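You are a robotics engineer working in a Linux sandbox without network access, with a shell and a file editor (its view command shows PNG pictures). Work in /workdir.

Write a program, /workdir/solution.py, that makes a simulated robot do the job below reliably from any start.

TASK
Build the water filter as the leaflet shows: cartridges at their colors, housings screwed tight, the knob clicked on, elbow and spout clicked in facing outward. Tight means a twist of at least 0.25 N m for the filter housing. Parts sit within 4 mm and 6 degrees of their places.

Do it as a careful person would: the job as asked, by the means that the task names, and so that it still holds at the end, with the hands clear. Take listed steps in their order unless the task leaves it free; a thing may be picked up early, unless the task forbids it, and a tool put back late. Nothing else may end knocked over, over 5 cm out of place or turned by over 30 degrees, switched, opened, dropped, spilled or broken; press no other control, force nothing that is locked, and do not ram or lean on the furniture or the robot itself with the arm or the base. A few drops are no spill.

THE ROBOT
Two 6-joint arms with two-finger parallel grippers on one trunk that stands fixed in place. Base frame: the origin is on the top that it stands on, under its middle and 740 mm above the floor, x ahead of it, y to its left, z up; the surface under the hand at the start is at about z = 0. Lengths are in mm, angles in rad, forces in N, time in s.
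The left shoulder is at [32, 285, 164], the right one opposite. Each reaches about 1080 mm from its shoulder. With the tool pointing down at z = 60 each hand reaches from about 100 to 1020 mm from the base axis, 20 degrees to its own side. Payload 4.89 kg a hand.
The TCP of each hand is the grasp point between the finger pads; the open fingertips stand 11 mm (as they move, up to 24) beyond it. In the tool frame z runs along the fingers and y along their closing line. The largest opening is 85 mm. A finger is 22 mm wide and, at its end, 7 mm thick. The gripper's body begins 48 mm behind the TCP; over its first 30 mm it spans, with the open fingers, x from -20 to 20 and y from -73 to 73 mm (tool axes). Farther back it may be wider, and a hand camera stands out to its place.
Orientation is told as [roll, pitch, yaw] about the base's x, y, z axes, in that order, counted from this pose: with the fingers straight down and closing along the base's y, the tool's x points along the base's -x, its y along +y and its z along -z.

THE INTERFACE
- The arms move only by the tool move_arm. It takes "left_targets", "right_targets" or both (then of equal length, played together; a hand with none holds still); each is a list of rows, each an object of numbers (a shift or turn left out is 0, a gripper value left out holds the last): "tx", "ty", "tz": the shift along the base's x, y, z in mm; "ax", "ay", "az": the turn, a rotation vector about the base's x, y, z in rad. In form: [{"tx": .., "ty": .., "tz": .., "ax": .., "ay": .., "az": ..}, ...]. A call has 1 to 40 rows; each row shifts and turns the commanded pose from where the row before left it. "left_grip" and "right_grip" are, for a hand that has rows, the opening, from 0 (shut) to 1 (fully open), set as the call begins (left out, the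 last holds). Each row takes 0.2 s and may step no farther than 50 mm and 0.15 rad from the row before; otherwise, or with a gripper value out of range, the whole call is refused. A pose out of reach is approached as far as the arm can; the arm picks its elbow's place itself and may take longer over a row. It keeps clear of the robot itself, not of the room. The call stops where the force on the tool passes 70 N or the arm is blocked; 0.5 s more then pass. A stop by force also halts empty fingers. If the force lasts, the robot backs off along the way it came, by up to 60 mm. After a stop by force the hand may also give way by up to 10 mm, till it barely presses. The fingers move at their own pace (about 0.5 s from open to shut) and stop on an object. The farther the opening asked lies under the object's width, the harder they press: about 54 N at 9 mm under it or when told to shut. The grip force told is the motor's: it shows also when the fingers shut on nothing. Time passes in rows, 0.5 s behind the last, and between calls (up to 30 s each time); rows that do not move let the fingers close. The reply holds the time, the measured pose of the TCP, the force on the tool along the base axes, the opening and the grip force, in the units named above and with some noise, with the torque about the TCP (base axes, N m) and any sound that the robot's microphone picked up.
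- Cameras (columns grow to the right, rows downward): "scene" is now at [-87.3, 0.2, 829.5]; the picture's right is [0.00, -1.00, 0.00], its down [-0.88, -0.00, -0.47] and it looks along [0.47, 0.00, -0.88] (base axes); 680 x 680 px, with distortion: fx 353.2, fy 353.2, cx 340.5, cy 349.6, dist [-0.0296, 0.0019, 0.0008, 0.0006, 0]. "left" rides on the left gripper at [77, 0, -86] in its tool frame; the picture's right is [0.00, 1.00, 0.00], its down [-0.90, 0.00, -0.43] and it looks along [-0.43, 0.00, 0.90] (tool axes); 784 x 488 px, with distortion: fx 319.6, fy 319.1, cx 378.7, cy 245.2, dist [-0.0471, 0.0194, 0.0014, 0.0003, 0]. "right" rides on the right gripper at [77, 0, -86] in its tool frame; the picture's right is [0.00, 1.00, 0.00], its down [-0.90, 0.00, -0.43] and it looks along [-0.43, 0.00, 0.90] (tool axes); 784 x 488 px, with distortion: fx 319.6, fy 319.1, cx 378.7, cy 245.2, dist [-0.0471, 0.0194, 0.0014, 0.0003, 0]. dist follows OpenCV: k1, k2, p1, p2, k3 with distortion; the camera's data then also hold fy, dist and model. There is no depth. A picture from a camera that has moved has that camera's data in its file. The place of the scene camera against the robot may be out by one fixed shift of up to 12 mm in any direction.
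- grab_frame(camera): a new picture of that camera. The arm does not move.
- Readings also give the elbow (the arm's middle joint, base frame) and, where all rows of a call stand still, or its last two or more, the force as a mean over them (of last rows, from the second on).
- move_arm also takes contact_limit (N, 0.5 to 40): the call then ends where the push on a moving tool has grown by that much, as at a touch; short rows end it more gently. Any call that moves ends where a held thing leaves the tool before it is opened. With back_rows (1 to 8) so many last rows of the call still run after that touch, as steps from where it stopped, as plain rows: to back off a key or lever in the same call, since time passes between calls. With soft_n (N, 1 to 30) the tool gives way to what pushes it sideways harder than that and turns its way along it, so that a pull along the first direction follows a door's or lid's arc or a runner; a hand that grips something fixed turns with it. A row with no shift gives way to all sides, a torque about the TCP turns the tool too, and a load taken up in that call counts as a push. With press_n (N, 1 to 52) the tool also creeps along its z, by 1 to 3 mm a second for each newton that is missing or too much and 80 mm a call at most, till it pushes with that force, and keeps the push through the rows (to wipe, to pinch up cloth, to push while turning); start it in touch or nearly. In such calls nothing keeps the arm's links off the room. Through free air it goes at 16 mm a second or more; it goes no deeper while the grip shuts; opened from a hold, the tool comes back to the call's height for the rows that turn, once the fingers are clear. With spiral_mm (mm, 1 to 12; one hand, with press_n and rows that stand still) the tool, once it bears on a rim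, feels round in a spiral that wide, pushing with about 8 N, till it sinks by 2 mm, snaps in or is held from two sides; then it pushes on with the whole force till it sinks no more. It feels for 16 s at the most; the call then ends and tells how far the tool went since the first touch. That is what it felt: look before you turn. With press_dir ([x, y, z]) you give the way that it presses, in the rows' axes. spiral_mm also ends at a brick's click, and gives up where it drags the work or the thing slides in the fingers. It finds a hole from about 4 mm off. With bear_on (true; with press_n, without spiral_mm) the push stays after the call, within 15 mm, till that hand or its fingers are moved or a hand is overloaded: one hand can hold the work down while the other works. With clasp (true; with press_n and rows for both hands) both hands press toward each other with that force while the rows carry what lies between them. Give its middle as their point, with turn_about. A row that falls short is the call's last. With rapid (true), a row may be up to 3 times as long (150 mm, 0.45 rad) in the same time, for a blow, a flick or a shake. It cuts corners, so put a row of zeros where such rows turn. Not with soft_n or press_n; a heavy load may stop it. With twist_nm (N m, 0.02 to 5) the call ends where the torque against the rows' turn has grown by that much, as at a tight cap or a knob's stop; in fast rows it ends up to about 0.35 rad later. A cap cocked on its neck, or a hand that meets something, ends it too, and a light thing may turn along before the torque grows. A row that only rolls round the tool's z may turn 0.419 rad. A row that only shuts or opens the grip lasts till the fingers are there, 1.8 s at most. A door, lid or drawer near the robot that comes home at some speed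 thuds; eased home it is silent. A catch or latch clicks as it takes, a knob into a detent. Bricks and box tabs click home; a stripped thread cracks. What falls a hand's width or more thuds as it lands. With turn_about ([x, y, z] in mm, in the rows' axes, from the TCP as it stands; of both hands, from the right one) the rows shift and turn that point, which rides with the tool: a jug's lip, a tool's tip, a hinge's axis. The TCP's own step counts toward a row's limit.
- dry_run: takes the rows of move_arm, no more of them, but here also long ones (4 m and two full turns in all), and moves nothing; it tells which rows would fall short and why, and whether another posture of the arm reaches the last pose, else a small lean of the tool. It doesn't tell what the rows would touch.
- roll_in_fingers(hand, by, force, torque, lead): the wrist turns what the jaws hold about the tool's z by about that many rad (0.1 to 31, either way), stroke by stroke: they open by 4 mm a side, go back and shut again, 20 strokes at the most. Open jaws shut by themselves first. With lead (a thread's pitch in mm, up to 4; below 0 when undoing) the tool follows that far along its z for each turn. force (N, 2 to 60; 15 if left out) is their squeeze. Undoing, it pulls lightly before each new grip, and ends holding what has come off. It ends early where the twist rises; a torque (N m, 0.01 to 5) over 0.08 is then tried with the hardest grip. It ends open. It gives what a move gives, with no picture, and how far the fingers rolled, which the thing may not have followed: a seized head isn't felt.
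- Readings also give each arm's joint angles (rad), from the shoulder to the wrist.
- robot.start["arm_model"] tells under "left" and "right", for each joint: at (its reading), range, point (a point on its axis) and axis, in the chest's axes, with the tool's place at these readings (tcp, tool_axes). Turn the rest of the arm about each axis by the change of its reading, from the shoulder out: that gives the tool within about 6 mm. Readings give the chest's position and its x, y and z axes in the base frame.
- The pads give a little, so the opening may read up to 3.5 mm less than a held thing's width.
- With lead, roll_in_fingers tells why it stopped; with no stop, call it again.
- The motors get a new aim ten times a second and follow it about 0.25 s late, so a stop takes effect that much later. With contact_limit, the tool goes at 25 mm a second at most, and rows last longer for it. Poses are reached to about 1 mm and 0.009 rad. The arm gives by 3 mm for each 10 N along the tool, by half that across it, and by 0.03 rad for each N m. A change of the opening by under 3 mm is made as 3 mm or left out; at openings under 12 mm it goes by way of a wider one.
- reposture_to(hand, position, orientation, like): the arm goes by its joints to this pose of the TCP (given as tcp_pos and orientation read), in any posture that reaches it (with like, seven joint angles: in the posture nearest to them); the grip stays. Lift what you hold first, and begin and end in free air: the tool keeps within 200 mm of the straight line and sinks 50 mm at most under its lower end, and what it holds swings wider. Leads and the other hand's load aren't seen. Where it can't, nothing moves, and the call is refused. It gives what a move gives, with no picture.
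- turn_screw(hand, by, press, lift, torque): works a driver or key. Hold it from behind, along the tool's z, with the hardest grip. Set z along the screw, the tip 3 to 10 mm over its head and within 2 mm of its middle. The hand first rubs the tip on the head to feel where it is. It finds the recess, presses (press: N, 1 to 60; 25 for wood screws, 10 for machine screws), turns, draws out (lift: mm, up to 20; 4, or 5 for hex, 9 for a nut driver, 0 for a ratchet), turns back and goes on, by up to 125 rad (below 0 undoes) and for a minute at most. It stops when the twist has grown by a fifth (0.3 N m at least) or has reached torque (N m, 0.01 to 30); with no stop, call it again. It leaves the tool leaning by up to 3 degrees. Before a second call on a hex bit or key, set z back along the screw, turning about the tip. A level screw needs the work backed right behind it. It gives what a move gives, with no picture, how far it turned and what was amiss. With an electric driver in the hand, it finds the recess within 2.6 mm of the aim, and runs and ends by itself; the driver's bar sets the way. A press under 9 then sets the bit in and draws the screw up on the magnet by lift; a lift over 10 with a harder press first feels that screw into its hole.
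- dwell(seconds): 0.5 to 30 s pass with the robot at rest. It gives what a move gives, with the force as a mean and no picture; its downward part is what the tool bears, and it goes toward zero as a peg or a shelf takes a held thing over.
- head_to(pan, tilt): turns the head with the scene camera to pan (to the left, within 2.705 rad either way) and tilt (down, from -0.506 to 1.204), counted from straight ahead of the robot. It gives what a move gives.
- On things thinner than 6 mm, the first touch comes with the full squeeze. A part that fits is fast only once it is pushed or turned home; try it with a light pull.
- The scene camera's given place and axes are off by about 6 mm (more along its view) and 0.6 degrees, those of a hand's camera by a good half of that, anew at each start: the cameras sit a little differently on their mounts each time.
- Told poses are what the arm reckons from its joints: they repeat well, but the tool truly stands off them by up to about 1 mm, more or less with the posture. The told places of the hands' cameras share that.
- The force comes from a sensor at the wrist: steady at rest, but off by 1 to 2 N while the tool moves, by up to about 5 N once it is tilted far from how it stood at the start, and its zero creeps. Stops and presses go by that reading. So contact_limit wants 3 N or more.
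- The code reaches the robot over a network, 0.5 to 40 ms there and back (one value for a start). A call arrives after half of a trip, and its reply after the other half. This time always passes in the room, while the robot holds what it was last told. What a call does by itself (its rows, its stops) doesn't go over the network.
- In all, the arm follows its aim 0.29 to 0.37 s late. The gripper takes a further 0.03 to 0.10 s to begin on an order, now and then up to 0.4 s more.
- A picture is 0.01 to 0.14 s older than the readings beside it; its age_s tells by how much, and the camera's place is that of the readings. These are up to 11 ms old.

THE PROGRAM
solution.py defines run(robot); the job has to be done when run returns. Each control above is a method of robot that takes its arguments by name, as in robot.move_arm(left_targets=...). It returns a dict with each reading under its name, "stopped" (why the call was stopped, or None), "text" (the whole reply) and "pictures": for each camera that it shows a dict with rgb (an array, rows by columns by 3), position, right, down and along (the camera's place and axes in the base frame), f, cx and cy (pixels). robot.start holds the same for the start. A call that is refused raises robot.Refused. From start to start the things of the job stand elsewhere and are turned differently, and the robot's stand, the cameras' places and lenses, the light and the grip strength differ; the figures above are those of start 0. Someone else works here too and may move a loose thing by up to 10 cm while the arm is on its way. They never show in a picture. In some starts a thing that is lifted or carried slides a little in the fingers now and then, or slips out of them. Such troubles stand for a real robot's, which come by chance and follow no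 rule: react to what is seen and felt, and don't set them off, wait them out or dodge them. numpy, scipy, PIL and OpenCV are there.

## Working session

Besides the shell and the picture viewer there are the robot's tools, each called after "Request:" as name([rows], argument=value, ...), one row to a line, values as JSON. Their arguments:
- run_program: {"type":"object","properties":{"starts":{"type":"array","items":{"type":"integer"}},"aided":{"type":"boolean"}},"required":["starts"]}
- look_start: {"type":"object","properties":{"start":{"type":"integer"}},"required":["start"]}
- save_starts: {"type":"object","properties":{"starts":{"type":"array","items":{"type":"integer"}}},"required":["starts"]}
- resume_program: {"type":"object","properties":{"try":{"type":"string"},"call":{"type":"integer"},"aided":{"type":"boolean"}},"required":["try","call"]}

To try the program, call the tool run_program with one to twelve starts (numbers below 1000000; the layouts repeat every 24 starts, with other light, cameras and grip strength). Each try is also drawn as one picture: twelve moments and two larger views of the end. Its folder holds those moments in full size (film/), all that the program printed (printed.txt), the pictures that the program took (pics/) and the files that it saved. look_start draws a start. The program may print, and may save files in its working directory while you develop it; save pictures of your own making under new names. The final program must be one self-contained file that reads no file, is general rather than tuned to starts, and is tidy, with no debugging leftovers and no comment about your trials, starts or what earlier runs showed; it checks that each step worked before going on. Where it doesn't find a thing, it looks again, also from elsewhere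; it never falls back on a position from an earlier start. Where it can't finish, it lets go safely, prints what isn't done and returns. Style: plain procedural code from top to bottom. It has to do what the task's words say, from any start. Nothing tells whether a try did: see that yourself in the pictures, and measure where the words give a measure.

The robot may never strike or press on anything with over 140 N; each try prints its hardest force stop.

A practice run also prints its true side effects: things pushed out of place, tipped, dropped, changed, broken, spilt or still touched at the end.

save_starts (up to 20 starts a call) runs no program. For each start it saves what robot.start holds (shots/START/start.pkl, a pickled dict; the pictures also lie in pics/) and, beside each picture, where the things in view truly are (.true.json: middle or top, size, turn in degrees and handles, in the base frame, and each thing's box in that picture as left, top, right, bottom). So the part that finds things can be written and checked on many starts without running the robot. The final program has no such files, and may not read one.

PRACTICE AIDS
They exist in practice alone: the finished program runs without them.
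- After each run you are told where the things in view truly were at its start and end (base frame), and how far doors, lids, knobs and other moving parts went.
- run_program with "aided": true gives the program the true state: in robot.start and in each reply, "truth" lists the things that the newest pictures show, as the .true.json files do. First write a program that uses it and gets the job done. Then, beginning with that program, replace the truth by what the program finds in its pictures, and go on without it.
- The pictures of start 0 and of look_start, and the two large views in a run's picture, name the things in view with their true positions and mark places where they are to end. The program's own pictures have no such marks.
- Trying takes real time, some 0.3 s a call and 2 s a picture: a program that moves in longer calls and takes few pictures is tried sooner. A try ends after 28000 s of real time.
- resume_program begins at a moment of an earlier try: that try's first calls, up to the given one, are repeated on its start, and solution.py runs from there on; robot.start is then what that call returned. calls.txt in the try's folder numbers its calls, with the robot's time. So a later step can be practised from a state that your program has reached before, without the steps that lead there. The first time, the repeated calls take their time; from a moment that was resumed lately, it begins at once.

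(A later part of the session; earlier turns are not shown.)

```bash
cd /workdir; cat src/40_paths.py src/50_edges.py
```

```text
# ---------------------------------------------------------------- keeping clear

FAR = 40.0
NO_LOAD = np.zeros((0, 4))


class NoWay(RuntimeError):
    pass


def new_thing(kind, frame=np.eye(4), solids=None):
    return dict(kind=kind, pose=frame, solids=solids or SHAPES[kind], leans=False)


def besides(things, thing):
    return [other for other in things if other is not thing]


def gaps_to(things, spheres, far=FAR):
    """How far each sphere stays from the things, up to far."""
    flat = spheres.reshape(-1, 4)
    gaps = np.full(len(flat), far)
    for thing in things:
        low, high = bounds(thing["solids"])
        middle = carried(thing["pose"], (low + high) / 2)[0]
        half = np.abs(thing["pose"][:3, :3]) @ (high - low) / 2 + far
        near = np.flatnonzero(flat[:, 2] - flat[:, 3] < middle[2] + half[2])
        near = near[np.all(np.abs(flat[near, :2] - middle[:2]) < half[:2] + flat[near, 3:], axis=1)]
        if len(near):
            distance = distance_to(thing["solids"], carried(inverse(thing["pose"]), flat[near, :3]), hollow=True)
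            gaps[near] = np.minimum(gaps[near], distance - flat[near, 3])
    return gaps.reshape(spheres.shape[:-1])


def gap_between(first, second):
    """The least gap between two sets of spheres, for each row of them."""
    a, b = first[..., :3], second[..., :3]
    square = np.sum(a * a, -1)[..., None] + np.sum(b * b, -1)[..., None, :] - 2 * a @ np.swapaxes(b, -1, -2)
    return (np.sqrt(np.maximum(square, 0)) - first[..., 3:] - second[..., None, :, 3]).min(axis=(-1, -2))


def arm_spheres(hand, joints):
    """Spheres that fill a whole arm with its open hand."""
    tools, links = arm_at(hand, joints)
    in_hand = spheres_in(tools, np.vstack([PALM, finger_spheres(FULL_OPENING)[::5]]))
    return np.concatenate(list(links.values()) + [in_hand], axis=1)[0]


def room(job, hand, joints, opening, load=NO_LOAD, skip=(), at_table=False, other_joints=PARKED):
    """For rows of joint angles: how much room is left round the arm, its hand and its load.

    The things in skip do not count, and with at_table the fingers and the load may come down to the table.
    Gaps that cannot be large (to the robot itself, under its shoulder) count fourfold.
    """
    rooms = np.full(len(joints), -FAR)
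    reached = np.flatnonzero(~np.isnan(joints).any(axis=1))
    things = [thing for thing in job["things"] if not any(thing is other for other in skip)]
    other_arm = arm_spheres(OTHER[hand], other_joints)
    for rows in np.array_split(reached, len(reached) // 300 + 1) if len(reached) else []:
        tools, links = arm_at(hand, joints[rows])
        fingers = spheres_in(tools, np.vstack([finger_spheres(opening), load]))
        palm = spheres_in(tools, PALM)
        arm = np.concatenate([links["upper"][:, 1:], links["forearm"], links["wrist"]], axis=1)
        end = np.concatenate([links["wrist"], palm, fingers[:, ::5]], axis=1)
        own = np.minimum.reduce([gap_between(end, np.concatenate([links["mount"], links["upper"]], axis=1)),
                                 gap_between(np.concatenate([arm, palm], axis=1), MAST),
                                 gap_between(np.concatenate([links["forearm"], end], axis=1), other_arm)])
        over_shoulder = length(links["wrist"][:, -1, :2] - (SHOULDER * (1, SIDE[hand], 1))[:2]) - WRIST_ASIDE
        gaps = [4 * (own - job["self margin"]), 4 * (gaps_to(things, links["shoulder"]).min(axis=1) - 3),
                over_shoulder - 10]
        for spheres, slack, low in (fingers, 0, at_table), (palm, 3, False), (arm, 8, False):
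            over_table = spheres[..., 2] - spheres[..., 3]
            over_table[low & (over_table > -2.5)] = FAR
            gaps.append(np.minimum(gaps_to(things + job["walls"], spheres), over_table).min(axis=1) - slack)
        rooms[rows] = np.min(gaps, axis=0)
    return rooms


def joint_distance(first, second):
    return length((first - second) * JOINT_LEVERS)


def joint_line(first, second):
    return np.linspace(first, second, int(joint_distance(first, second) / 14) + 2)


def find_way(job, hand, goal, wanted):
    """Joint angles that lead from where the arm is to the goal with the wanted room, or None.

    The shortest route through a net of raised and random postures is tried, until one is clear.
    """
    opening, load = job["opening"][hand], load_of(job, hand)
    ends = np.array([joints_now(job, hand), goal])
    other_joints = joints_now(job, OTHER[hand])
    end_rooms = room(job, hand, ends, opening, load, other_joints=other_joints)

    def clear(joints):
        needed = np.min(end_rooms - 1 + 0.1 * joint_distance(joints[:, None], ends), axis=1)
        return room(job, hand, joints, opening, load, other_joints=other_joints) >= np.minimum(needed, wanted)

    random = np.random.default_rng(0)
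    postures = np.vstack([ends, ends.mean(axis=0)])
    tools = arm_at(hand, postures)[0]
    nodes = np.vstack([joints_for(hand, raised(tools, height)) for height in (30, 70, 120, 180, 260)] + [PARKED])
    nodes = nodes[~np.isnan(nodes).any(axis=1)]
    seeds = np.vstack([postures, nodes])
    nodes = np.vstack([nodes, np.clip(random.choice(seeds, 120) + random.normal(0, 0.3, (120, 6)), JOINT_LOW, JOINT_HIGH)])
    nodes = np.vstack([ends, nodes[clear(nodes)]])
    costs = joint_distance(nodes[:, None], nodes) ** 1.1 + 250
    checked = set()
    for _ in range(120):
        before = dijkstra(costs, indices=0, return_predecessors=True)[1]
        if before[1] < 0:
            break
        route = [1]
        while route[0]:
            route.insert(0, before[route[0]])
        for a, b in zip(route, route[1:]):
            if (a, b) not in checked and not clear(joint_line(nodes[a], nodes[b])).all():
                costs[a, b] = costs[b, a] = 0
                break
            checked.add((a, b))
        else:
            return nodes[route]
    return None


def load_of(job, hand):
    """Small spheres all over what a hand holds, in its tool frame."""
    held = job["held"][hand]
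    return NO_LOAD if held is None else load_spheres(held)


def load_spheres(held):
    return np.insert(carried(held["in hand"], skin(held["solids"], 16)[0]), 3, 1.0, axis=1)


# ---------------------------------------------------------------- moving

def tool_now(job, hand):
    reading = job["reading"]
    return pose(reading[hand + "_tcp_pos"], Rotation.from_euler("xyz", reading[hand + "_orientation"]).as_rotvec()) @ DOWN


def joints_now(job, hand):
    return np.delete(job["reading"][hand + "_joint angles"], 2)


def apart(first, second):
    """How far two tool poses lie apart; a turn counts as it shows 80 mm from its axis."""
    return max(length(first[:3, 3] - second[:3, 3]), 80 * length(turn_between(first, second)))


def move(job, hand, goals, step=45.0, turn=0.14, opening=None, **options):
    """Goes straight through the goals, with the options of move_arm. Tells why it was stopped, if it was.

    The rows count from the pose last commanded, which is kept track of as the hand's aim.
    """
    rows, last = [], job["aim"][hand]
    for goal in goals:
        for frame in line(last, goal, step, turn):
            row = np.r_[frame[:3, 3] - last[:3, 3], turn_between(last, frame)]
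            rows.append(dict(zip(("tx", "ty", "tz", "ax", "ay", "az"), row.tolist())))
            last = frame
    if opening is not None:
        options[hand + "_grip"], job["opening"][hand] = opening / FULL_OPENING, opening
    for first in range(0, len(rows), 40):
        job["reading"] = job["robot"].move_arm(**{hand + "_targets": rows[first:first + 40]}, **options)
        if job["reading"]["stopped"]:
            break
    stopped, now = job["reading"]["stopped"], tool_now(job, hand)
    job["aim"][hand] = now if stopped or apart(now, last) > 1.5 else last
    return stopped


def grip(job, hand, opening):
    """Sets the fingers and tells the opening that they come to."""
    move(job, hand, [job["aim"][hand]], opening=opening)
    job["opening"][hand] = job["reading"][hand + "_gripper_width"]
    return job["opening"][hand]


def go_straight(job, hand, goal, within=1.5, step=25.0):
    """Goes straight to a pose in free air and comes to rest there."""
    for _ in range(4):
        stopped = move(job, hand, [goal, goal], step)
        miss = apart(tool_now(job, hand), goal)
        if stopped or miss > 20:
            raise RuntimeError("the %s arm was stopped on a straight way" % hand)
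        if miss < within:
            break
        job["aim"][hand] = tool_now(job, hand)


def travel(job, hand, goal):
    """Takes a hand to a pose by a clear way, after parking the other one."""
    if hand != job["working hand"]:
        park(job, job["working hand"])
        job["working hand"] = hand
    follow_way(job, hand, goal)


def park(job, hand):
    if joint_distance(joints_now(job, hand), PARKED) > 20:
        follow_way(job, hand, arm_at(hand, PARKED)[0][0])


def follow_way(job, hand, goal):
    joints = joints_for(hand, goal)
    if np.isnan(joints).any():
        raise RuntimeError("a pose is out of the %s arm's reach" % hand)
    for _ in range(3):
        ways = (find_way(job, hand, joints, wanted) for wanted in (28, 14, 5))
        way = next((way for way in ways if way is not None), None)
        if way is None:
            raise NoWay("the %s arm finds no clear way" % hand)
        goals = []
        for first, second in zip(way, way[1:]):
            tools = arm_at(hand, joint_line(first, second))[0]
            effort = np.cumsum([0] + [max(length(b[:3, 3] - a[:3, 3]) / 42, length(turn_between(a, b)) / 0.13) + 1e-6
                                      for a, b in zip(tools, tools[1:])])
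            shares = np.interp(np.linspace(0, effort[-1], int(effort[-1]) + 2), effort, np.linspace(0, 1, len(effort)))
            goals += list(arm_at(hand, first + np.r_[shares[1:], 1][:, None] * (second - first))[0])
        if move(job, hand, goals[:-2] + [goal, goal]):
            raise RuntimeError("the %s arm was stopped on its way" % hand)
        if apart(tool_now(job, hand), goal) < 12:
            return
        job["self margin"] += 4
    raise RuntimeError("the %s arm does not get to its goal" % hand)


# ---------------------------------------------------------------- fitting outlines to the edges in pictures

# How far a pose may be off, along and about the axes of a frame.
ON_TABLE = np.array([10, 10, 0.05, 0.0005, 0.0005, 0.2])
ANY_WAY = np.array([10, 10, 10, 0.2, 0.2, 0.2])
MOUNT_PLAY = np.array([4, 4, 6, 0.008, 0.008, 0.008])


def camera_pose(job, picture):
    """Where the camera really was: its told pose, corrected for how it sits on its mount."""
    return picture["told"] @ job["mounts"][picture["camera"]]


def pixels_of(picture, points):
    """The pixels of points given in the camera's frame."""
    return points[..., :2] / np.maximum(points[..., 2:], 1) * picture["focus"] + picture["centre"]


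def value_at(image, pixels, layers=...):
    """The values of an image at pixels; its border stands for all that lies outside."""
    columns = np.clip(pixels[..., 0] + 0.5, 0, image.shape[1] - 1).astype(np.intp)
    return image[np.clip(pixels[..., 1] + 0.5, 0, image.shape[0] - 1).astype(np.intp), columns, layers]


def outline(solids, eye, step):
    """Points about a step apart on the edges of solids as seen from the eye, and the edges' directions."""
    points, directions = [], []

    def add_line(first, second):
        points.append(first + spread(0, 1, step / length(second - first))[:, None] * (second - first))
        directions.append(np.broadcast_to(unit(second - first), points[-1].shape))

    for solid in solids:
        if "axis" not in solid:
            for first, second in itertools.combinations(corners_of(solid), 2):
                if np.count_nonzero(second - first) == 1:
                    add_line(first, second)
            continue
        axis, heights, radii = solid["axis"], solid["heights"], solid["radii"]
        middles = solid["at"] + heights[:, None] * axis
        toward = eye - solid["at"] - (eye - solid["at"]) @ axis * axis
        ahead, aside = unit(toward), np.cross(axis, unit(toward))
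        rims = list(zip(middles, radii)) + [(middles[end], solid["bore"]) for end in (0, -1) if solid["bore"]]
        for middle, radius in rims if solid["rims"] else []:
            angles = circle(int(2 * np.pi * radius / step) + 6)[:, None]
            outward = np.cos(angles) * ahead + np.sin(angles) * aside
            points.append(middle + radius * outward)
            directions.append(np.cross(axis, outward))
        for i, sign in itertools.product(range(len(radii) - 1), (-1, 1)):
            if abs(radii[i + 1] - radii[i]) < 0.9 and length(toward) > radii[i]:
                cosine = radii[i] / length(toward)
                outward = cosine * ahead + sign * np.sqrt(1 - cosine ** 2) * aside
                add_line(middles[i] + radii[i] * outward, middles[i + 1] + radii[i + 1] * outward)
    return np.vstack(points), np.vstack(directions)


def hidden_by(things, points, eye):
    """Which points lie behind any of the things, as seen from the eye."""
    rays = points[:, None] + 0.8 * 1.22 ** np.arange(27)[:, None] * unit(eye - points)[:, None]
    return gaps_to(things, np.insert(rays, 3, 0, axis=-1), far=0.0).min(axis=1) < -0.25


def find_edges(picture, pixels, normals, reach):
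    """For each pixel: how far along its normal the best edge within reach lies, and how sure that is."""
    offsets = np.arange(-reach - 1.5, reach + 1.51, 0.5)
    along = normals[:, ::-1] * (-1, 1)
    grid = (pixels[:, None, None] + offsets[:, None, None] * normals[:, None, None]
            + np.array([-1.5, 0, 1.5])[:, None] * along[:, None, None]).reshape(len(pixels), -1, 2)
    colours = cv2.remap(picture["smooth"], grid.astype(np.float32), None, cv2.INTER_LINEAR)
    colours = colours.reshape(len(pixels), len(offsets), 3, 3).mean(axis=2)
    slopes = length(colours[:, 2:] - colours[:, :-2])
    before, here, after = slopes[:, :-2], slopes[:, 1:-1], slopes[:, 2:]
    peaks = here * ((here >= before) & (here >= after))
    best = np.arange(len(pixels)), np.argmax(peaks * np.exp(-0.5 * (offsets[2:-2] / reach) ** 2), axis=1)
    between = 0.25 * (before - after)[best] / np.minimum((before - 2 * here + after)[best], -1e-6)
    return offsets[2:-2][best[1]] + np.clip(between, -0.25, 0.25), np.clip((peaks[best] - 2) / 12, 0, 1)


def match_outline(job, picture, thing, others, reach):
    """Pairs a thing's visible outline with a picture's edges: points, pixels, normals and weights."""
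    camera = camera_pose(job, picture)
    seen_from = inverse(camera) @ thing["pose"]
    step = 3.5 * length(seen_from[:3, 3]) / picture["focus"][0]
    points, directions = outline(thing["solids"], inverse(seen_from)[:3, 3], step)
    pixels = pixels_of(picture, carried(seen_from, points))
    along = pixels_of(picture, carried(seen_from, points + 0.1 * directions)) - pixels
    seen = value_at(picture["free"], pixels) & (carried(seen_from, points)[:, 2] > 30)
    seen[seen] = ~hidden_by([thing] + others, carried(thing["pose"], points[seen]), camera[:3, 3])
    points, pixels, normals = points[seen], pixels[seen], unit(along[seen])[:, ::-1] * (-1, 1)
    offsets, weights = find_edges(picture, pixels, normals, reach) if seen.any() else np.zeros((2, 0))
    return points, pixels + offsets[:, None] * normals, normals, weights


def twist_of(frame):
    return np.r_[frame[:3, 3], Rotation.from_matrix(frame[:3, :3]).as_rotvec()]


def fit_outline(job, pictures, thing, play, axes=None, cameras=(), reaches=(4, 3, 2, 2), others=()):
    """Moves a thing, and the named cameras on their mounts, until its outline lies on the pictures' edges.

    It may move by about play along and about the axes of a frame: by default upright ones at its middle.
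    Tells for each picture how many points of the outline meet an edge, and how many are in view.
    """
    first_pose = thing["pose"]
    axes = pose(carried(first_pose, middle_of(thing["solids"]))[0]) if axes is None else axes
    others = [other for other in others if other is not thing]
    plays = np.concatenate([play] + [MOUNT_PLAY] * len(cameras))
    state = np.concatenate([np.zeros(6)] + [twist_of(job["mounts"][camera]) for camera in cameras])
    for reach in reaches:
        matches = [match_outline(job, picture, thing, others, reach) for picture in pictures]
        for _ in range(5):
            stiffness, pull, tallies = np.diag(plays ** -2.0), -state / plays ** 2, []
            for picture, (points, pixels, normals, weights) in zip(pictures, matches):
                camera = camera_pose(job, picture)
                seen = carried(inverse(camera) @ thing["pose"], points)
                misses = np.sum((pixels - pixels_of(picture, seen)) * normals, axis=1)
                sideways = normals * picture["focus"] / seen[:, 2:]
                slopes = np.c_[sideways, -np.sum(sideways * seen[:, :2], axis=1) / seen[:, 2]]
                in_axes = inverse(axes) @ camera
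                turned_slopes = slopes @ in_axes[:3, :3].T
                rows = np.zeros((len(seen), len(state)))
                rows[:, :6] = np.c_[turned_slopes, np.cross(carried(in_axes, seen) - state[:3], turned_slopes)]
                if picture["camera"] in cameras:
                    first = 6 + 6 * cameras.index(picture["camera"])
                    rows[:, first:first + 6] = -np.c_[slopes, np.cross(seen, slopes)]
                trust = 0.3 * weights / (max(0.4, reach / 4) ** 2 + misses ** 2)
                stiffness += rows.T @ (trust[:, None] * rows)
                pull += rows.T @ (trust * misses)
                tallies.append((np.sum(weights * (np.abs(misses) < 0.8)), len(misses)))
            state = state + np.linalg.solve(stiffness, pull)
            thing["pose"] = axes @ pose(state[:3], state[3:6]) @ inverse(axes) @ first_pose
            for camera, twist in zip(cameras, state[6:].reshape(-1, 6)):
                job["mounts"][camera] = pose(twist[:3], twist[3:])
    return np.array(tallies).T
```

```bash
cd /workdir; cat src/55_search.py src/60_looking.py
```

```text
# ---------------------------------------------------------------- pictures and their colours

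# Colours as log(red / green), log(blue / green) and log(green), counted from the table's: middles and spreads.
TABLE_SPREAD = np.array([0.04, 0.06, 0.4])
COLOURS = {"white": ((0.17, 0.10, 0.35), (0.05, 0.06, 0.25)), "grey": ((0.14, 0.16, -0.35), (0.05, 0.06, 0.22)),
           "black": ((0.13, 0.10, -1.2), (0.07, 0.09, 0.3)), "metal": ((0.2, 0.05, 0.0), (0.06, 0.08, 0.6)),
           "paper": ((0.17, 0.10, 0.0), (0.06, 0.08, 0.6)), "blue": ((-0.32, 0.57, -0.4), (0.12, 0.12, 0.5)),
           "clear": ((-0.03, 0.19, -0.38), (0.06, 0.06, 0.4)), "green": ((-0.43, -0.35, -0.3), (0.11, 0.11, 0.5)),
           "wood": ((0.35, -0.24, -0.1), (0.07, 0.09, 0.5)), "red": ((0.85, -0.08, -0.6), (0.2, 0.12, 0.5))}


def read_picture(job, camera, data):
    """A camera's picture without distortion, with its told pose and the robot as it stood."""
    lens = np.array([[data["f"], 0, data["cx"]], [0, data["fy"], data["cy"]], [0, 0, 1]])
    size = data["rgb"].shape[1::-1]
    maps = cv2.initUndistortRectifyMap(lens, np.asarray(data["dist"], float), None, lens, size, cv2.CV_32FC1)
    rgb = cv2.remap(data["rgb"], *maps, cv2.INTER_CUBIC, borderMode=cv2.BORDER_REPLICATE).astype(np.float32)
    axes = Rotation.from_matrix(np.array([data["right"], data["down"], data["along"]]).T)
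    spheres = [MAST[:-6], [(0, 0, 10, 68)]]
    for hand in SIDE:
        arm = arm_spheres(hand, joints_now(job, hand))
        in_hand = np.vstack([PALM[:5], finger_spheres(job["reading"][hand + "_gripper_width"])])
        spheres += [arm[:35], spheres_in(tool_now(job, hand), in_hand)] if hand == camera else [arm]
    picture = dict(camera=camera, told=pose(data["position"], axes.as_rotvec()), focus=np.diag(lens)[:2],
                   centre=lens[:2, 2], smooth=cv2.GaussianBlur(rgb, (0, 0), 0.7), robot=np.vstack(spheres))
    mask_robot(job, picture)
    rate_colours(job, picture)
    return picture


def covered_by(picture, outlines, margin):
    """The pixels inside outlines, each the hull of points given in the camera's frame."""
    covered = np.zeros(picture["smooth"].shape[:2], np.uint8)
    for points in outlines:
        points = points[points[:, 2] > 20]
        if len(points) > 2:
            cv2.fillConvexPoly(covered, cv2.convexHull(pixels_of(picture, points).round().astype(np.int32)), 1)
    return cv2.dilate(covered, np.ones((2 * margin + 1,) * 2, np.uint8)) > 0


def mask_robot(job, picture):
    """Marks the pixels that the robot leaves free."""
    centres = carried(inverse(camera_pose(job, picture)), picture["robot"][:, :3])
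    first = unit(np.cross(centres, (0, 1, 0)))
    angles = circle(12)[:, None]
    around = np.cos(angles) * first[:, None] + np.sin(angles) * np.cross(unit(centres), first)[:, None]
    free = ~covered_by(picture, centres[:, None] + 1.04 * picture["robot"][:, 3, None, None] * around, 3)
    picture["free"] = np.pad(free[3:-3, 3:-3], 3)


def table_grid(low, high, step):
    return np.stack(np.meshgrid(np.arange(low[0], high[0], step), np.arange(low[1], high[1], step), 0.0), -1)[:, :, 0]


def pixels_at(job, picture, points):
    return pixels_of(picture, carried(inverse(camera_pose(job, picture)), points))


def rate_colours(job, picture):
    """Rates each pixel for each colour, from -100 (it is the table) to 100 (it has that colour)."""
    logs = np.log(picture["smooth"] + 6)
    logs = np.dstack([logs[..., 0] - logs[..., 1], logs[..., 2] - logs[..., 1], logs[..., 1]])
    tint = job["tints"].get(picture["camera"])
    if tint is None:
        pixels = pixels_at(job, picture, table_grid((100, -480), (520, 480), 8).reshape(-1, 3))
        tints = value_at(logs, pixels[value_at(picture["free"], pixels)])[:, :2]
        tint = np.median(tints[tints.sum(axis=1) < np.percentile(tints.sum(axis=1), 55)], axis=0)
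    for _ in range(3):
        is_table = picture["free"] & (length(logs[..., :2] - tint) < 0.06)
        tint = (logs[is_table][:, :2].sum(axis=0) + 5000 * tint) / (is_table.sum() + 5000)
    job["tints"].setdefault(picture["camera"], tint)
    usual = (logs[is_table][:, 2].sum() + 4.6) / (is_table.sum() + 1)
    weight, light = (cv2.blur(cv2.blur(np.float32(image), (75, 75)), (75, 75)) for image in (is_table, is_table * logs[..., 2]))
    logs -= np.dstack([np.broadcast_to(tint, weight.shape + (2,)), (light + 0.01 * usual) / (weight + 0.01)])

    def likeness(middle, deviation):
        return np.exp(-0.5 * np.sum(np.square((logs - np.float32(middle)) / np.float32(deviation)), axis=2))

    # Metal mirrors the table, but unevenly.
    table, anything = likeness(0, TABLE_SPREAD), 0.03
    uneven = np.sqrt(np.abs(cv2.blur(logs[..., 2] ** 2, (5, 5)) - cv2.blur(logs[..., 2], (5, 5)) ** 2))
    glint = np.clip((uneven - 2 * np.median(uneven[::4, ::4]) - 0.02) / 0.06, 0, 1) * (logs[..., 2] > -0.3)
    rates = []
    for name, colour in COLOURS.items():
        like = likeness(*colour) + (2 * glint * table if name == "metal" else 0)
        rates.append((100 * (like - table - anything / 2) / (like + table + anything)).astype(np.int8))
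    picture["rates"], picture["table"] = np.dstack(rates), table > 0.1


def find_table(job, picture):
    """The corners of the table top, low and high, from its colour in the scene camera's picture."""
    grid = table_grid((100, -1000), (1000, 1000), 5)
    pixels = pixels_at(job, picture, grid)
    green = value_at(picture["table"] & picture["free"], pixels)
    across = grid[green.mean(axis=1) > 0.3, 0, 1]
    along = grid[0, green.mean(axis=0) > 0.2, 0]
    if len(across) < 100 or len(along) < 60:
        raise RuntimeError("the table is not seen")
    return np.array([0, across.min()]), np.array([along.max(), across.max()])


# ---------------------------------------------------------------- finding things by their colours

def open_pixels(job, picture, known):
    """The free pixels that look down on the table and show none of the known things."""
    camera = inverse(camera_pose(job, picture))
    outlines = [carried(camera @ thing["pose"], corners_of(solid)) for thing in known for solid in thing["solids"]]
    table = carried(camera, table_grid(job["table"][0] + 20, job["table"][1] - 15, 10).reshape(-1, 3))
    return picture["free"] & covered_by(picture, [table], 0) & ~covered_by(picture, outlines, 3)


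def probes_of(solids):
    """Some hundred points on a thing's skin, with their normals and the numbers of their colours."""
    step = min(17.0, np.sqrt(len(skin(solids, 8)[0]) * 64 / (400 if len(solids) > 8 else 150)))
    points, normals, colours = skin(solids, step)
    return points, normals * step ** 2, np.array([list(COLOURS).index(colour) for colour in colours])


def support(job, views, probes, poses):
    """For each pose: the area that shows the thing's colours less that which does not, and the area seen.

    Each view is a picture with a mask of the pixels that count.
    """
    points, normals, colours = probes
    gain, seen = np.zeros((2, len(poses)))
    for picture, mask in views:
        frames = np.float32(inverse(camera_pose(job, picture)) @ poses)
        shown = carried(frames, points).astype(np.float32)
        facing = -np.sum(normals.astype(np.float32) @ np.swapaxes(frames[:, :3, :3], 1, 2) * unit(shown), axis=2)
        pixels = pixels_of(picture, shown)
        weights = np.maximum(facing, 0) * value_at(mask, pixels) * np.minimum(300 / np.maximum(shown[..., 2], 1), 2)
        gain += np.sum(weights * value_at(picture["rates"], pixels, colours), axis=1) / 100
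        seen += weights.sum(axis=1)
    return gain, seen


def breed(score, thing, poses, play, axes, count):
    """Breeds the pose with the best score from the given ones, by ever smaller changes of about play."""
    random = np.random.default_rng(1)
    for share in 1, 0.7, 0.5, 0.3, 0.2, 0.1:
        poses = poses[np.argsort(-score(poses))[:int(2 + 20 * share)]]
        parents = random.choice(poses, count)
        twists = random.normal(size=(count, 6)) * play * share
        pivots = pose(carried(parents, middle_of(thing["solids"]))[:, 0]) if axes is None else axes
        poses = np.concatenate([poses, pivots @ pose(twists[:, :3], twists[:, 3:]) @ inverse(pivots) @ parents])
    return poses[np.argmax(score(poses))]


def best_pose(job, views, thing, poses, play, axes=None, count=400):
    """The pose near the given ones that a thing's colours support best."""
    probes = probes_of(thing["solids"])
    return breed(lambda poses: support(job, views, probes, poses)[0], thing, poses, play, axes, count)


def best_outline(job, picture, thing, play, axes, count=8000):
    """The pose, within about play of a thing's own, in which its outline runs best along the picture's edges."""
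    across, down = (cv2.Sobel(picture["smooth"], cv2.CV_32F, *order) / 8 for order in ((1, 0), (0, 1)))
    grain = cv2.GaussianBlur(np.dstack([np.sum(a * b, axis=2) for a, b in ((across, across), (down, down), (across, down))]), (0, 0), 1.3)
    grain = (grain[..., 1] - grain[..., 0] + 2j * grain[..., 2]) / (grain[..., 0] + grain[..., 1] + 12) * picture["free"]
    camera = camera_pose(job, picture)
    eye = (inverse(thing["pose"]) @ camera)[:3, 3]
    points, directions = outline(thing["solids"], eye, 6 * length(eye) / picture["focus"][0])
    seen = ~hidden_by([thing], carried(thing["pose"], points), camera[:3, 3])

    def score(poses):
        pixels, further = (pixels_of(picture, carried(inverse(camera) @ poses, (points + ahead * directions)[seen])) for ahead in (0, 0.1))
        return np.real(value_at(grain, pixels) * (unit(further - pixels) @ (1, 1j)) ** 2).sum(axis=1)

    random = np.random.default_rng(3)
    twists = random.normal(size=(count, 6)) * play * random.uniform(0.1, 1.3, (count, 1))
    poses = axes @ pose(twists[:, :3], twists[:, 3:]) @ inverse(axes) @ thing["pose"]
    return breed(score, thing, poses, play / 4, axes, 400)


def likely_poses(job, views, thing, low, high):
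    """Poses in which some point of a thing lies on a spot of its colour, between two corners on the table."""
    random, count = np.random.default_rng(2), 50000
    points, _, colours = probes_of(thing["solids"])
    ways, anchors = random.choice(RESTING[thing["kind"]], count), random.integers(len(points), size=count)
    ways[:, :2, 3] -= np.einsum("nij,nj->ni", ways[:, :2], np.insert(points[anchors], 3, 1, axis=1))
    spots = np.insert(random.uniform(low, high, (count, 2)), 2, 0, axis=1)
    tops = spots + np.einsum("nij,nj->ni", ways[:, :3], np.insert(points[anchors], 3, 1, axis=1))
    gain = np.zeros(count)
    for picture, mask in views:
        pixels = pixels_at(job, picture, tops)
        gain += value_at(mask, pixels) * value_at(picture["rates"], pixels, colours[anchors])
    best = np.argsort(-gain * random.uniform(0.5, 1, count))[:200]
    return np.concatenate([pose(spots[best]) @ spin(angle + random.uniform(0, 0.4, 200)) @ ways[best] for angle in circle(16)])


def quality(job, views, thing):
    """How well a thing's colours show where it is thought to be, from -1 to 1, and the area seen."""
    gain, seen = support(job, views, probes_of(thing["solids"]), thing["pose"][None])
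    return gain[0] / (seen[0] + 1), seen[0]


def best_by_edges(job, pictures, choices, known):
    """Fits things in different poses to the edges, and gives the one whose outline meets them best."""
    gains = []
    for thing in choices:
        fit_outline(job, pictures, thing, ANY_WAY if thing["leans"] else ON_TABLE, reaches=(6, 4, 2), others=known)
        met, count = np.sum([fit_outline(job, [picture], dict(thing), ON_TABLE, reaches=(3, 2), others=known)
                             for picture in pictures], axis=(0, 2))
        gains.append(met - (0.38 if thing["leans"] else 0.3) * count)
    return choices[np.argmax(gains)]


def turned_round(thing):
    pivot = pose(carried(thing["pose"], middle_of(thing["solids"]))[0])
    return dict(thing, pose=pivot @ spin(np.pi) @ inverse(pivot) @ thing["pose"])


def ways_to_rest(job, views, thing, play):
    """The thing in each way that it could rest about where it is."""
    body = middle_of([max(thing["solids"], key=lambda solid: np.prod(solid["high"] - solid["low"]))])
    spot = pose(carried(thing["pose"], body)[0] * (1, 1, 0))
    starts = [spot @ spin(circle(36)) @ shifted(way, carried(way, body)[0] * (-1, -1, 0)) for way in RESTING[thing["kind"]]]
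    return [dict(thing, pose=best_pose(job, views, thing, poses, play, count=150)) for poses in starts]


def find_thing(job, pictures, thing, known):
    """Searches the table for a thing like this, beside the known ones. None if there is none."""
    views = [(picture, open_pixels(job, picture, known)) for picture in pictures]
    probes = probes_of(thing["solids"])
    play = np.array([0.08, 0.08, 0, 0, 0, 0]) * length(np.subtract(*bounds(thing["solids"]))) + (0, 0, 0, 0, 0, 0.15)
    thing = dict(thing, pose=best_pose(job, views, thing, likely_poses(job, views, thing, *job["table"]), play))
    choices = ways_to_rest(job, views, thing, play / 2)
    for holder in (other for other in known if (thing["kind"], other["kind"]) == ("spout", "holder")):
        poses = np.concatenate([holder["pose"] @ pose(hole) @ spin(circle(72)) for hole in HOLES])
        choices.append(dict(thing, pose=best_pose(job, views, thing, poses, play / 10, count=100)))
    gains = support(job, views, probes, np.array([choice["pose"] for choice in choices]))[0]
    if gains.max() <= 0:
        return None
    views = sorted(views, key=lambda view: -quality(job, [view], choices[np.argmax(gains)])[1])[:5]
    choices = [choices[i] for i in np.flatnonzero(gains > 0.7 * gains.max())]

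    # A part may also lean on something. Colours tell the ways of resting apart only roughly, so edges decide.
    for choice in choices[:2] if thing["kind"] in GRIPS and len(pictures) > 2 else []:
        leaning = best_pose(job, views, thing, choice["pose"][None], np.array([6, 6, 6, 0.15, 0.15, 0.08]))
        resting_gain, leaning_gain = support(job, views, probes, np.array([choice["pose"], leaning]))[0]
        if leaning_gain > 1.25 * resting_gain and carried(leaning, probes[0])[:, 2].min() > -6:
            choices.append(dict(thing, pose=leaning, leans=True))
    pictures = [picture for picture, _ in views]
    thing = best_by_edges(job, pictures, choices, known)
    if thing["kind"] in ("base", "housing"):
        thing = best_by_edges(job, pictures, [thing, turned_round(thing)], known)
    best_views = sorted(views, key=lambda view: -np.prod(quality(job, [view], thing)))[:3]
    return thing if quality(job, best_views, thing)[0] > 0.1 else None


# ---------------------------------------------------------------- looking round

# The loose things, the most striking ones first.
LOOSE = ["holder", "rest"] + 3 * ["housing"] + CARTRIDGES[::-1] + 3 * ["ring"] + ["elbow", "knob", "spout"]
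# Where things may stand that have not been found yet.
UNSEEN = new_thing("unseen", solids=[block("", (160, -700, 0), (800, 700, 120)), block("", (380, -700, 0), (800, 700, 175))])
# For the left hand: points on the table to look at, with the hand's heading; the right hand mirrors them.
SURVEY_VIEWS = [((240, 410), 1.57), ((500, 420), 0.4), ((420, 170), 0.0)]
SECOND_VIEWS = [((300, 540), 0.8), ((620, 380), -0.8), ((330, 270), -1.6), ((230, 30), 0.8)]
CALIBRATION_VIEWS = [(175, -2.2), (260, -0.8), (175, 0.8), (260, 2.2)]
BASE_PLAY = np.array([3, 3, 0.3, 0.001, 0.001, 0.02])
HELD_PLAY = np.array([0.3, 0.3, 0.3, 0.004, 0.004, 0.1])
SLID_PLAY = np.array([8, 0.4, 10, 0.004, 0.15, 0.004])
SEAT_PLAY = np.array([0.7, 0.7, 2, 0.02, 0.02, 0.2])
ASKEW_PLAY = np.array([3, 3, 5, 0.25, 0.25, 0])


def take_picture(job, camera):
    return read_picture(job, camera, job["robot"].grab_frame(camera=camera)["pictures"][camera])


def look_down_at(job, hand, point, distance, yaw):
    """A list with one picture of a point, from about this far and with about this heading; empty if there is no way."""
    tools, costs = [], []
    leans = [(0, 0)] + list(itertools.product((0.25, 0.5), circle(8)))
    for (lean, way), turn, farther in itertools.product(leans, (0, -0.5, 0.5, -1, 1, -2, 2), (0, 60)):
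        leaning = pose(point, lean * np.array([np.cos(way), np.sin(way), 0]))
        tools.append(backed(leaning @ spin(yaw + turn) @ DOWN, distance + farther))
        costs.append(2 * lean + abs(turn) + farther / 100)
    rooms = room(job, hand, joints_for(hand, np.array(tools)), job["opening"][hand])
    best = np.argmin(np.array(costs) + 10 * (rooms < 15) + 10 * (rooms < 5))
    if rooms[best] < 5:
        return []
    try:
        travel(job, hand, tools[best])
    except NoWay:
        return []
    return [take_picture(job, hand)]


def look_over_table(job, views):
    """Pictures of the table from both hands. Each survey looks from other sides."""
    pictures, middle = [], np.mean(job["table"], axis=0)[1]
    for hand in job["working hand"], OTHER[job["working hand"]]:
        for (x, y), yaw in views:
            pictures += look_down_at(job, hand, (x, middle + SIDE[hand] * y, 0), 230, SIDE[hand] * (yaw - 0.9 * job["surveys"]))
    return pictures


def calibrate(job, scene):
    """Learns from pictures of the base how the cameras sit on their mounts. Gives the pictures."""
    base, pictures = job["base"], []
    for hand in job["working hand"], OTHER[job["working hand"]]:
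        for distance, yaw in CALIBRATION_VIEWS:
            pictures += look_down_at(job, hand, base["pose"][:3, 3] + DECK * UP, distance, SIDE[hand] * yaw)
    views = [(picture, open_pixels(job, picture, [])) for picture in pictures]
    base["pose"] = best_pose(job, views, base, base["pose"][None], np.array([10, 10, 0, 0, 0, 0.03]))
    job["mounts"] = {camera: pose() for camera in job["mounts"]}
    met, count = fit_outline(job, pictures, base, ON_TABLE, cameras=list(SIDE), reaches=(14, 10, 8, 6, 4, 3, 2, 2))
    log("cal", met / (count + 5))
    if len(pictures) < 6 or np.sum(met < 0.25 * count) > 1:
        raise RuntimeError("the pictures of the base disagree")
    fit_outline(job, [scene], base, ON_TABLE / 1e4, cameras=["scene"], reaches=(10, 8, 5, 3, 2, 2))
    job["calibrated"] = True
    return pictures


def find_all(job, pictures):
    """Finds the leaflet, the base and all that is not on it. Gives the kinds of the parts that it misses."""
    for picture in pictures:
        mask_robot(job, picture)
    known, missing, kinds = [], [], list(LOOSE)
    for kind, _ in job["parts"]:
        kinds.remove(kind)
    for wanted in [new_thing("leaflet"), job["base"]] + [new_thing(kind) for kind in kinds]:
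        thing = find_thing(job, pictures, wanted, known)
        if thing is None:
            missing.append(wanted["kind"])
        elif thing["kind"] == "leaflet":
            known += [thing, new_thing("prop", thing["pose"] @ inverse(RESTING["leaflet"][0]))]
        else:
            wanted.update(thing)
            known.append(wanted)
    job["things"] = known
    return missing


def set_walls(job, scene):
    """Measures the table; there may be walls close behind it and beside it."""
    job["table"] = low, high = find_table(job, scene)
    job["walls"] = [new_thing("walls", solids=[block("", (high[0] + 20, -2000, -100), (2000, 2000, 2000)),
                                               block("", (-500, high[1] + 90, -100), (2000, 2000, 2000)),
                                               block("", (-500, -2000, -100), (2000, low[1] - 90, 2000))])]


def survey(job):
    """Finds the things: first roughly with the scene camera, then with the hands' cameras."""
    job["things"] = besides(job["things"], UNSEEN) + [UNSEEN]
    for hand in sorted(SIDE, key=lambda hand: -SIDE[hand] * tool_now(job, hand)[1, 3]):
        park(job, hand)
    pictures = [take_picture(job, "scene")]
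    set_walls(job, pictures[0])
    missing = find_all(job, pictures)
    for views in SURVEY_VIEWS, SECOND_VIEWS:
        job["things"].append(UNSEEN)
        pictures += look_over_table(job, views)
        if not job["calibrated"] and "base" not in missing:
            pictures += calibrate(job, pictures[0])
            set_walls(job, pictures[0])
        missing = find_all(job, pictures)
        if job["calibrated"] and not missing:
            break
    job["surveys"] += 1
    log("survey", missing)
    if set(missing) - {"holder", "rest"} or not job["calibrated"]:
        raise RuntimeError("not found: " + ", ".join(missing))


def set_parts(job, parts):
    """Notes which parts are on the base, as pairs of a kind and a pose in the base's frame."""
    job["parts"] = parts
    job["base"]["solids"] = SHAPES["base"] + [solid for kind, seat in parts for solid in moved(SHAPES[kind], seat)]


def with_parts(job, parts, gone=()):
    """A copy of the job in which these parts are on the base and some loose things are gone."""
    base = dict(job["base"])
    others = [thing for thing in job["things"] if not any(thing is other for other in (job["base"], *gone))]
    copy = dict(job, base=base, things=others + [base])
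    set_parts(copy, parts)
    return copy


def look(job, hand, wide=False):
    """A hand's picture; if wide or needed, the scene camera's too. Follows the base, and finds it again if it was moved."""
    pictures = [take_picture(job, camera) for camera in (hand, "scene")[:1 + wide]]
    base, held = job["base"], job["held"][hand]
    others = besides(job["things"], base)
    if held is not None:
        held["pose"] = tool_now(job, hand) @ held["in hand"]
        others.append(held)
    for searched in False, True:
        fitted = dict(base, pose=levelled(base["pose"], 0))
        met, count = fit_outline(job, pictures, fitted, BASE_PLAY, reaches=(6, 4, 2, 2), others=others)
        log("  base", met.round(), count, twist_of(inverse(levelled(base["pose"], 0)) @ fitted["pose"]) * (1, 1, 1, 1e3, 1e3, 1e3))
        if met.sum() > 0.25 * count.sum() + 10 and (wide or count.sum() > 200):
            base["pose"] = fitted["pose"]
            return pictures
        if not wide:
            return look(job, hand, wide=True)
        found = None if searched else find_thing(job, pictures, base, others)
        if found is None:
            raise RuntimeError("the base is not where it was")
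        base.update(found)


def edge_share(job, pictures, thing, play, others, axes=None):
    """Fits a thing to the pictures, and tells what share of its outline then lies on edges."""
    met, count = fit_outline(job, pictures, thing, play, axes, reaches=(6, 4, 2, 2), others=others).sum(axis=1)
    return met / (count + 5)


def locate(job, pictures, thing):
    """Measures a loose thing closely, and makes sure that nothing else has left its place."""
    for other in job["things"]:
        if other["kind"] not in LOOSE:
            continue
        others = besides(job["things"], other)
        views = [(picture, open_pixels(job, picture, others)) for picture in pictures]
        if other is thing:
            near = best_pose(job, views, thing, thing["pose"][None], np.array([5, 5, 0, 0, 0, 0.08]), count=150)
            best = best_by_edges(job, pictures, [dict(thing), dict(thing, pose=near)], others)
            if thing["kind"] == "housing":
                best = best_by_edges(job, pictures, [best, turned_round(best)], others)
            thing.update(best)
        colours, seen = quality(job, views, other)
        if other is thing or colours * seen < -0.2 * seen - 100:
            edges = edge_share(job, pictures, dict(other), ON_TABLE, others)
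            log("  locate", other["kind"], other is thing, round(colours, 2), round(seen), round(edges, 2))
            if edges + max(colours, 0) < 0.4:
                raise RuntimeError("the %s is not where it was" % other["kind"])


def locate_in_hand(job, hand, picture):
    """Measures how a part lies in the fingers, where it may have slid."""
    held, tool = job["held"][hand], tool_now(job, hand)
    picture = dict(picture, robot=picture["robot"][length(picture["robot"][:, :3] - tool[:3, 3]) < 100])
    mask_robot(job, picture)
    pads = backed(tool, -PAD_DEPTH)
    kept, slid = dict(held), dict(held, pose=best_outline(job, picture, held, SLID_PLAY, pads))
    fit_outline(job, [picture], slid, SLID_PLAY / 4, pads, reaches=(4, 3), others=job["things"])
    shares = [edge_share(job, [picture], thing, HELD_PLAY, job["things"], thing["pose"] @ pose(middle_of(held["solids"]) * UP))
              for thing in (kept, slid)]
    log("  held", np.array(shares), *[twist_of(inverse(pads) @ t["pose"] @ inverse(held["pose"]) @ pads) * (1, 1, 1, 57, 57, 57) for t in (kept, slid)])
    held["pose"] = (slid if shares[1] > shares[0] + 0.06 else kept)["pose"]
    held["in hand"] = inverse(tool) @ held["pose"]


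def newest_part(job):
    kind, seat = job["parts"][-1]
    return new_thing(kind, job["base"]["pose"] @ seat)


def reseat(job, seat):
    set_parts(job, job["parts"][:-1] + [(job["parts"][-1][0], seat)])


def inspect(job, hand):
    """Measures the newest part on the base, notes its heading and gives its pose in the base's frame."""
    pictures = look(job, hand)
    part, (kind, seat) = newest_part(job), job["parts"][-1]
    others = with_parts(job, job["parts"][:-1])["things"]
    views = [(picture, picture["free"]) for picture in pictures]
    axes, play, choices = part["pose"], ANY_WAY if kind == "ring" else SEAT_PLAY, [part]
    if kind in FACING:
        choices.append(dict(part, pose=best_outline(job, pictures[0], part, SEAT_PLAY, axes, 1000)))
    if kind == "ring":
        choices.append(dict(part, pose=best_pose(job, views, part, raised(axes, 8)[None], ASKEW_PLAY)))
    shares = [edge_share(job, pictures, choice, play, others, axes) for choice in choices]
    log("  inspect", kind, np.array(shares), *[twist_of(inverse(axes) @ t["pose"]) * (1, 1, 1, 57, 57, 57) for t in choices])
    if max(shares) < 0.25:
        set_parts(job, job["parts"][:-1])
        raise RuntimeError("the %s is not on the base" % kind)
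    found = inverse(job["base"]["pose"]) @ choices[np.argmax(shares)]["pose"]
    reseat(job, pose(seat[:3, 3], (0, 0, heading(found[:3, 0]))))
    return found
```

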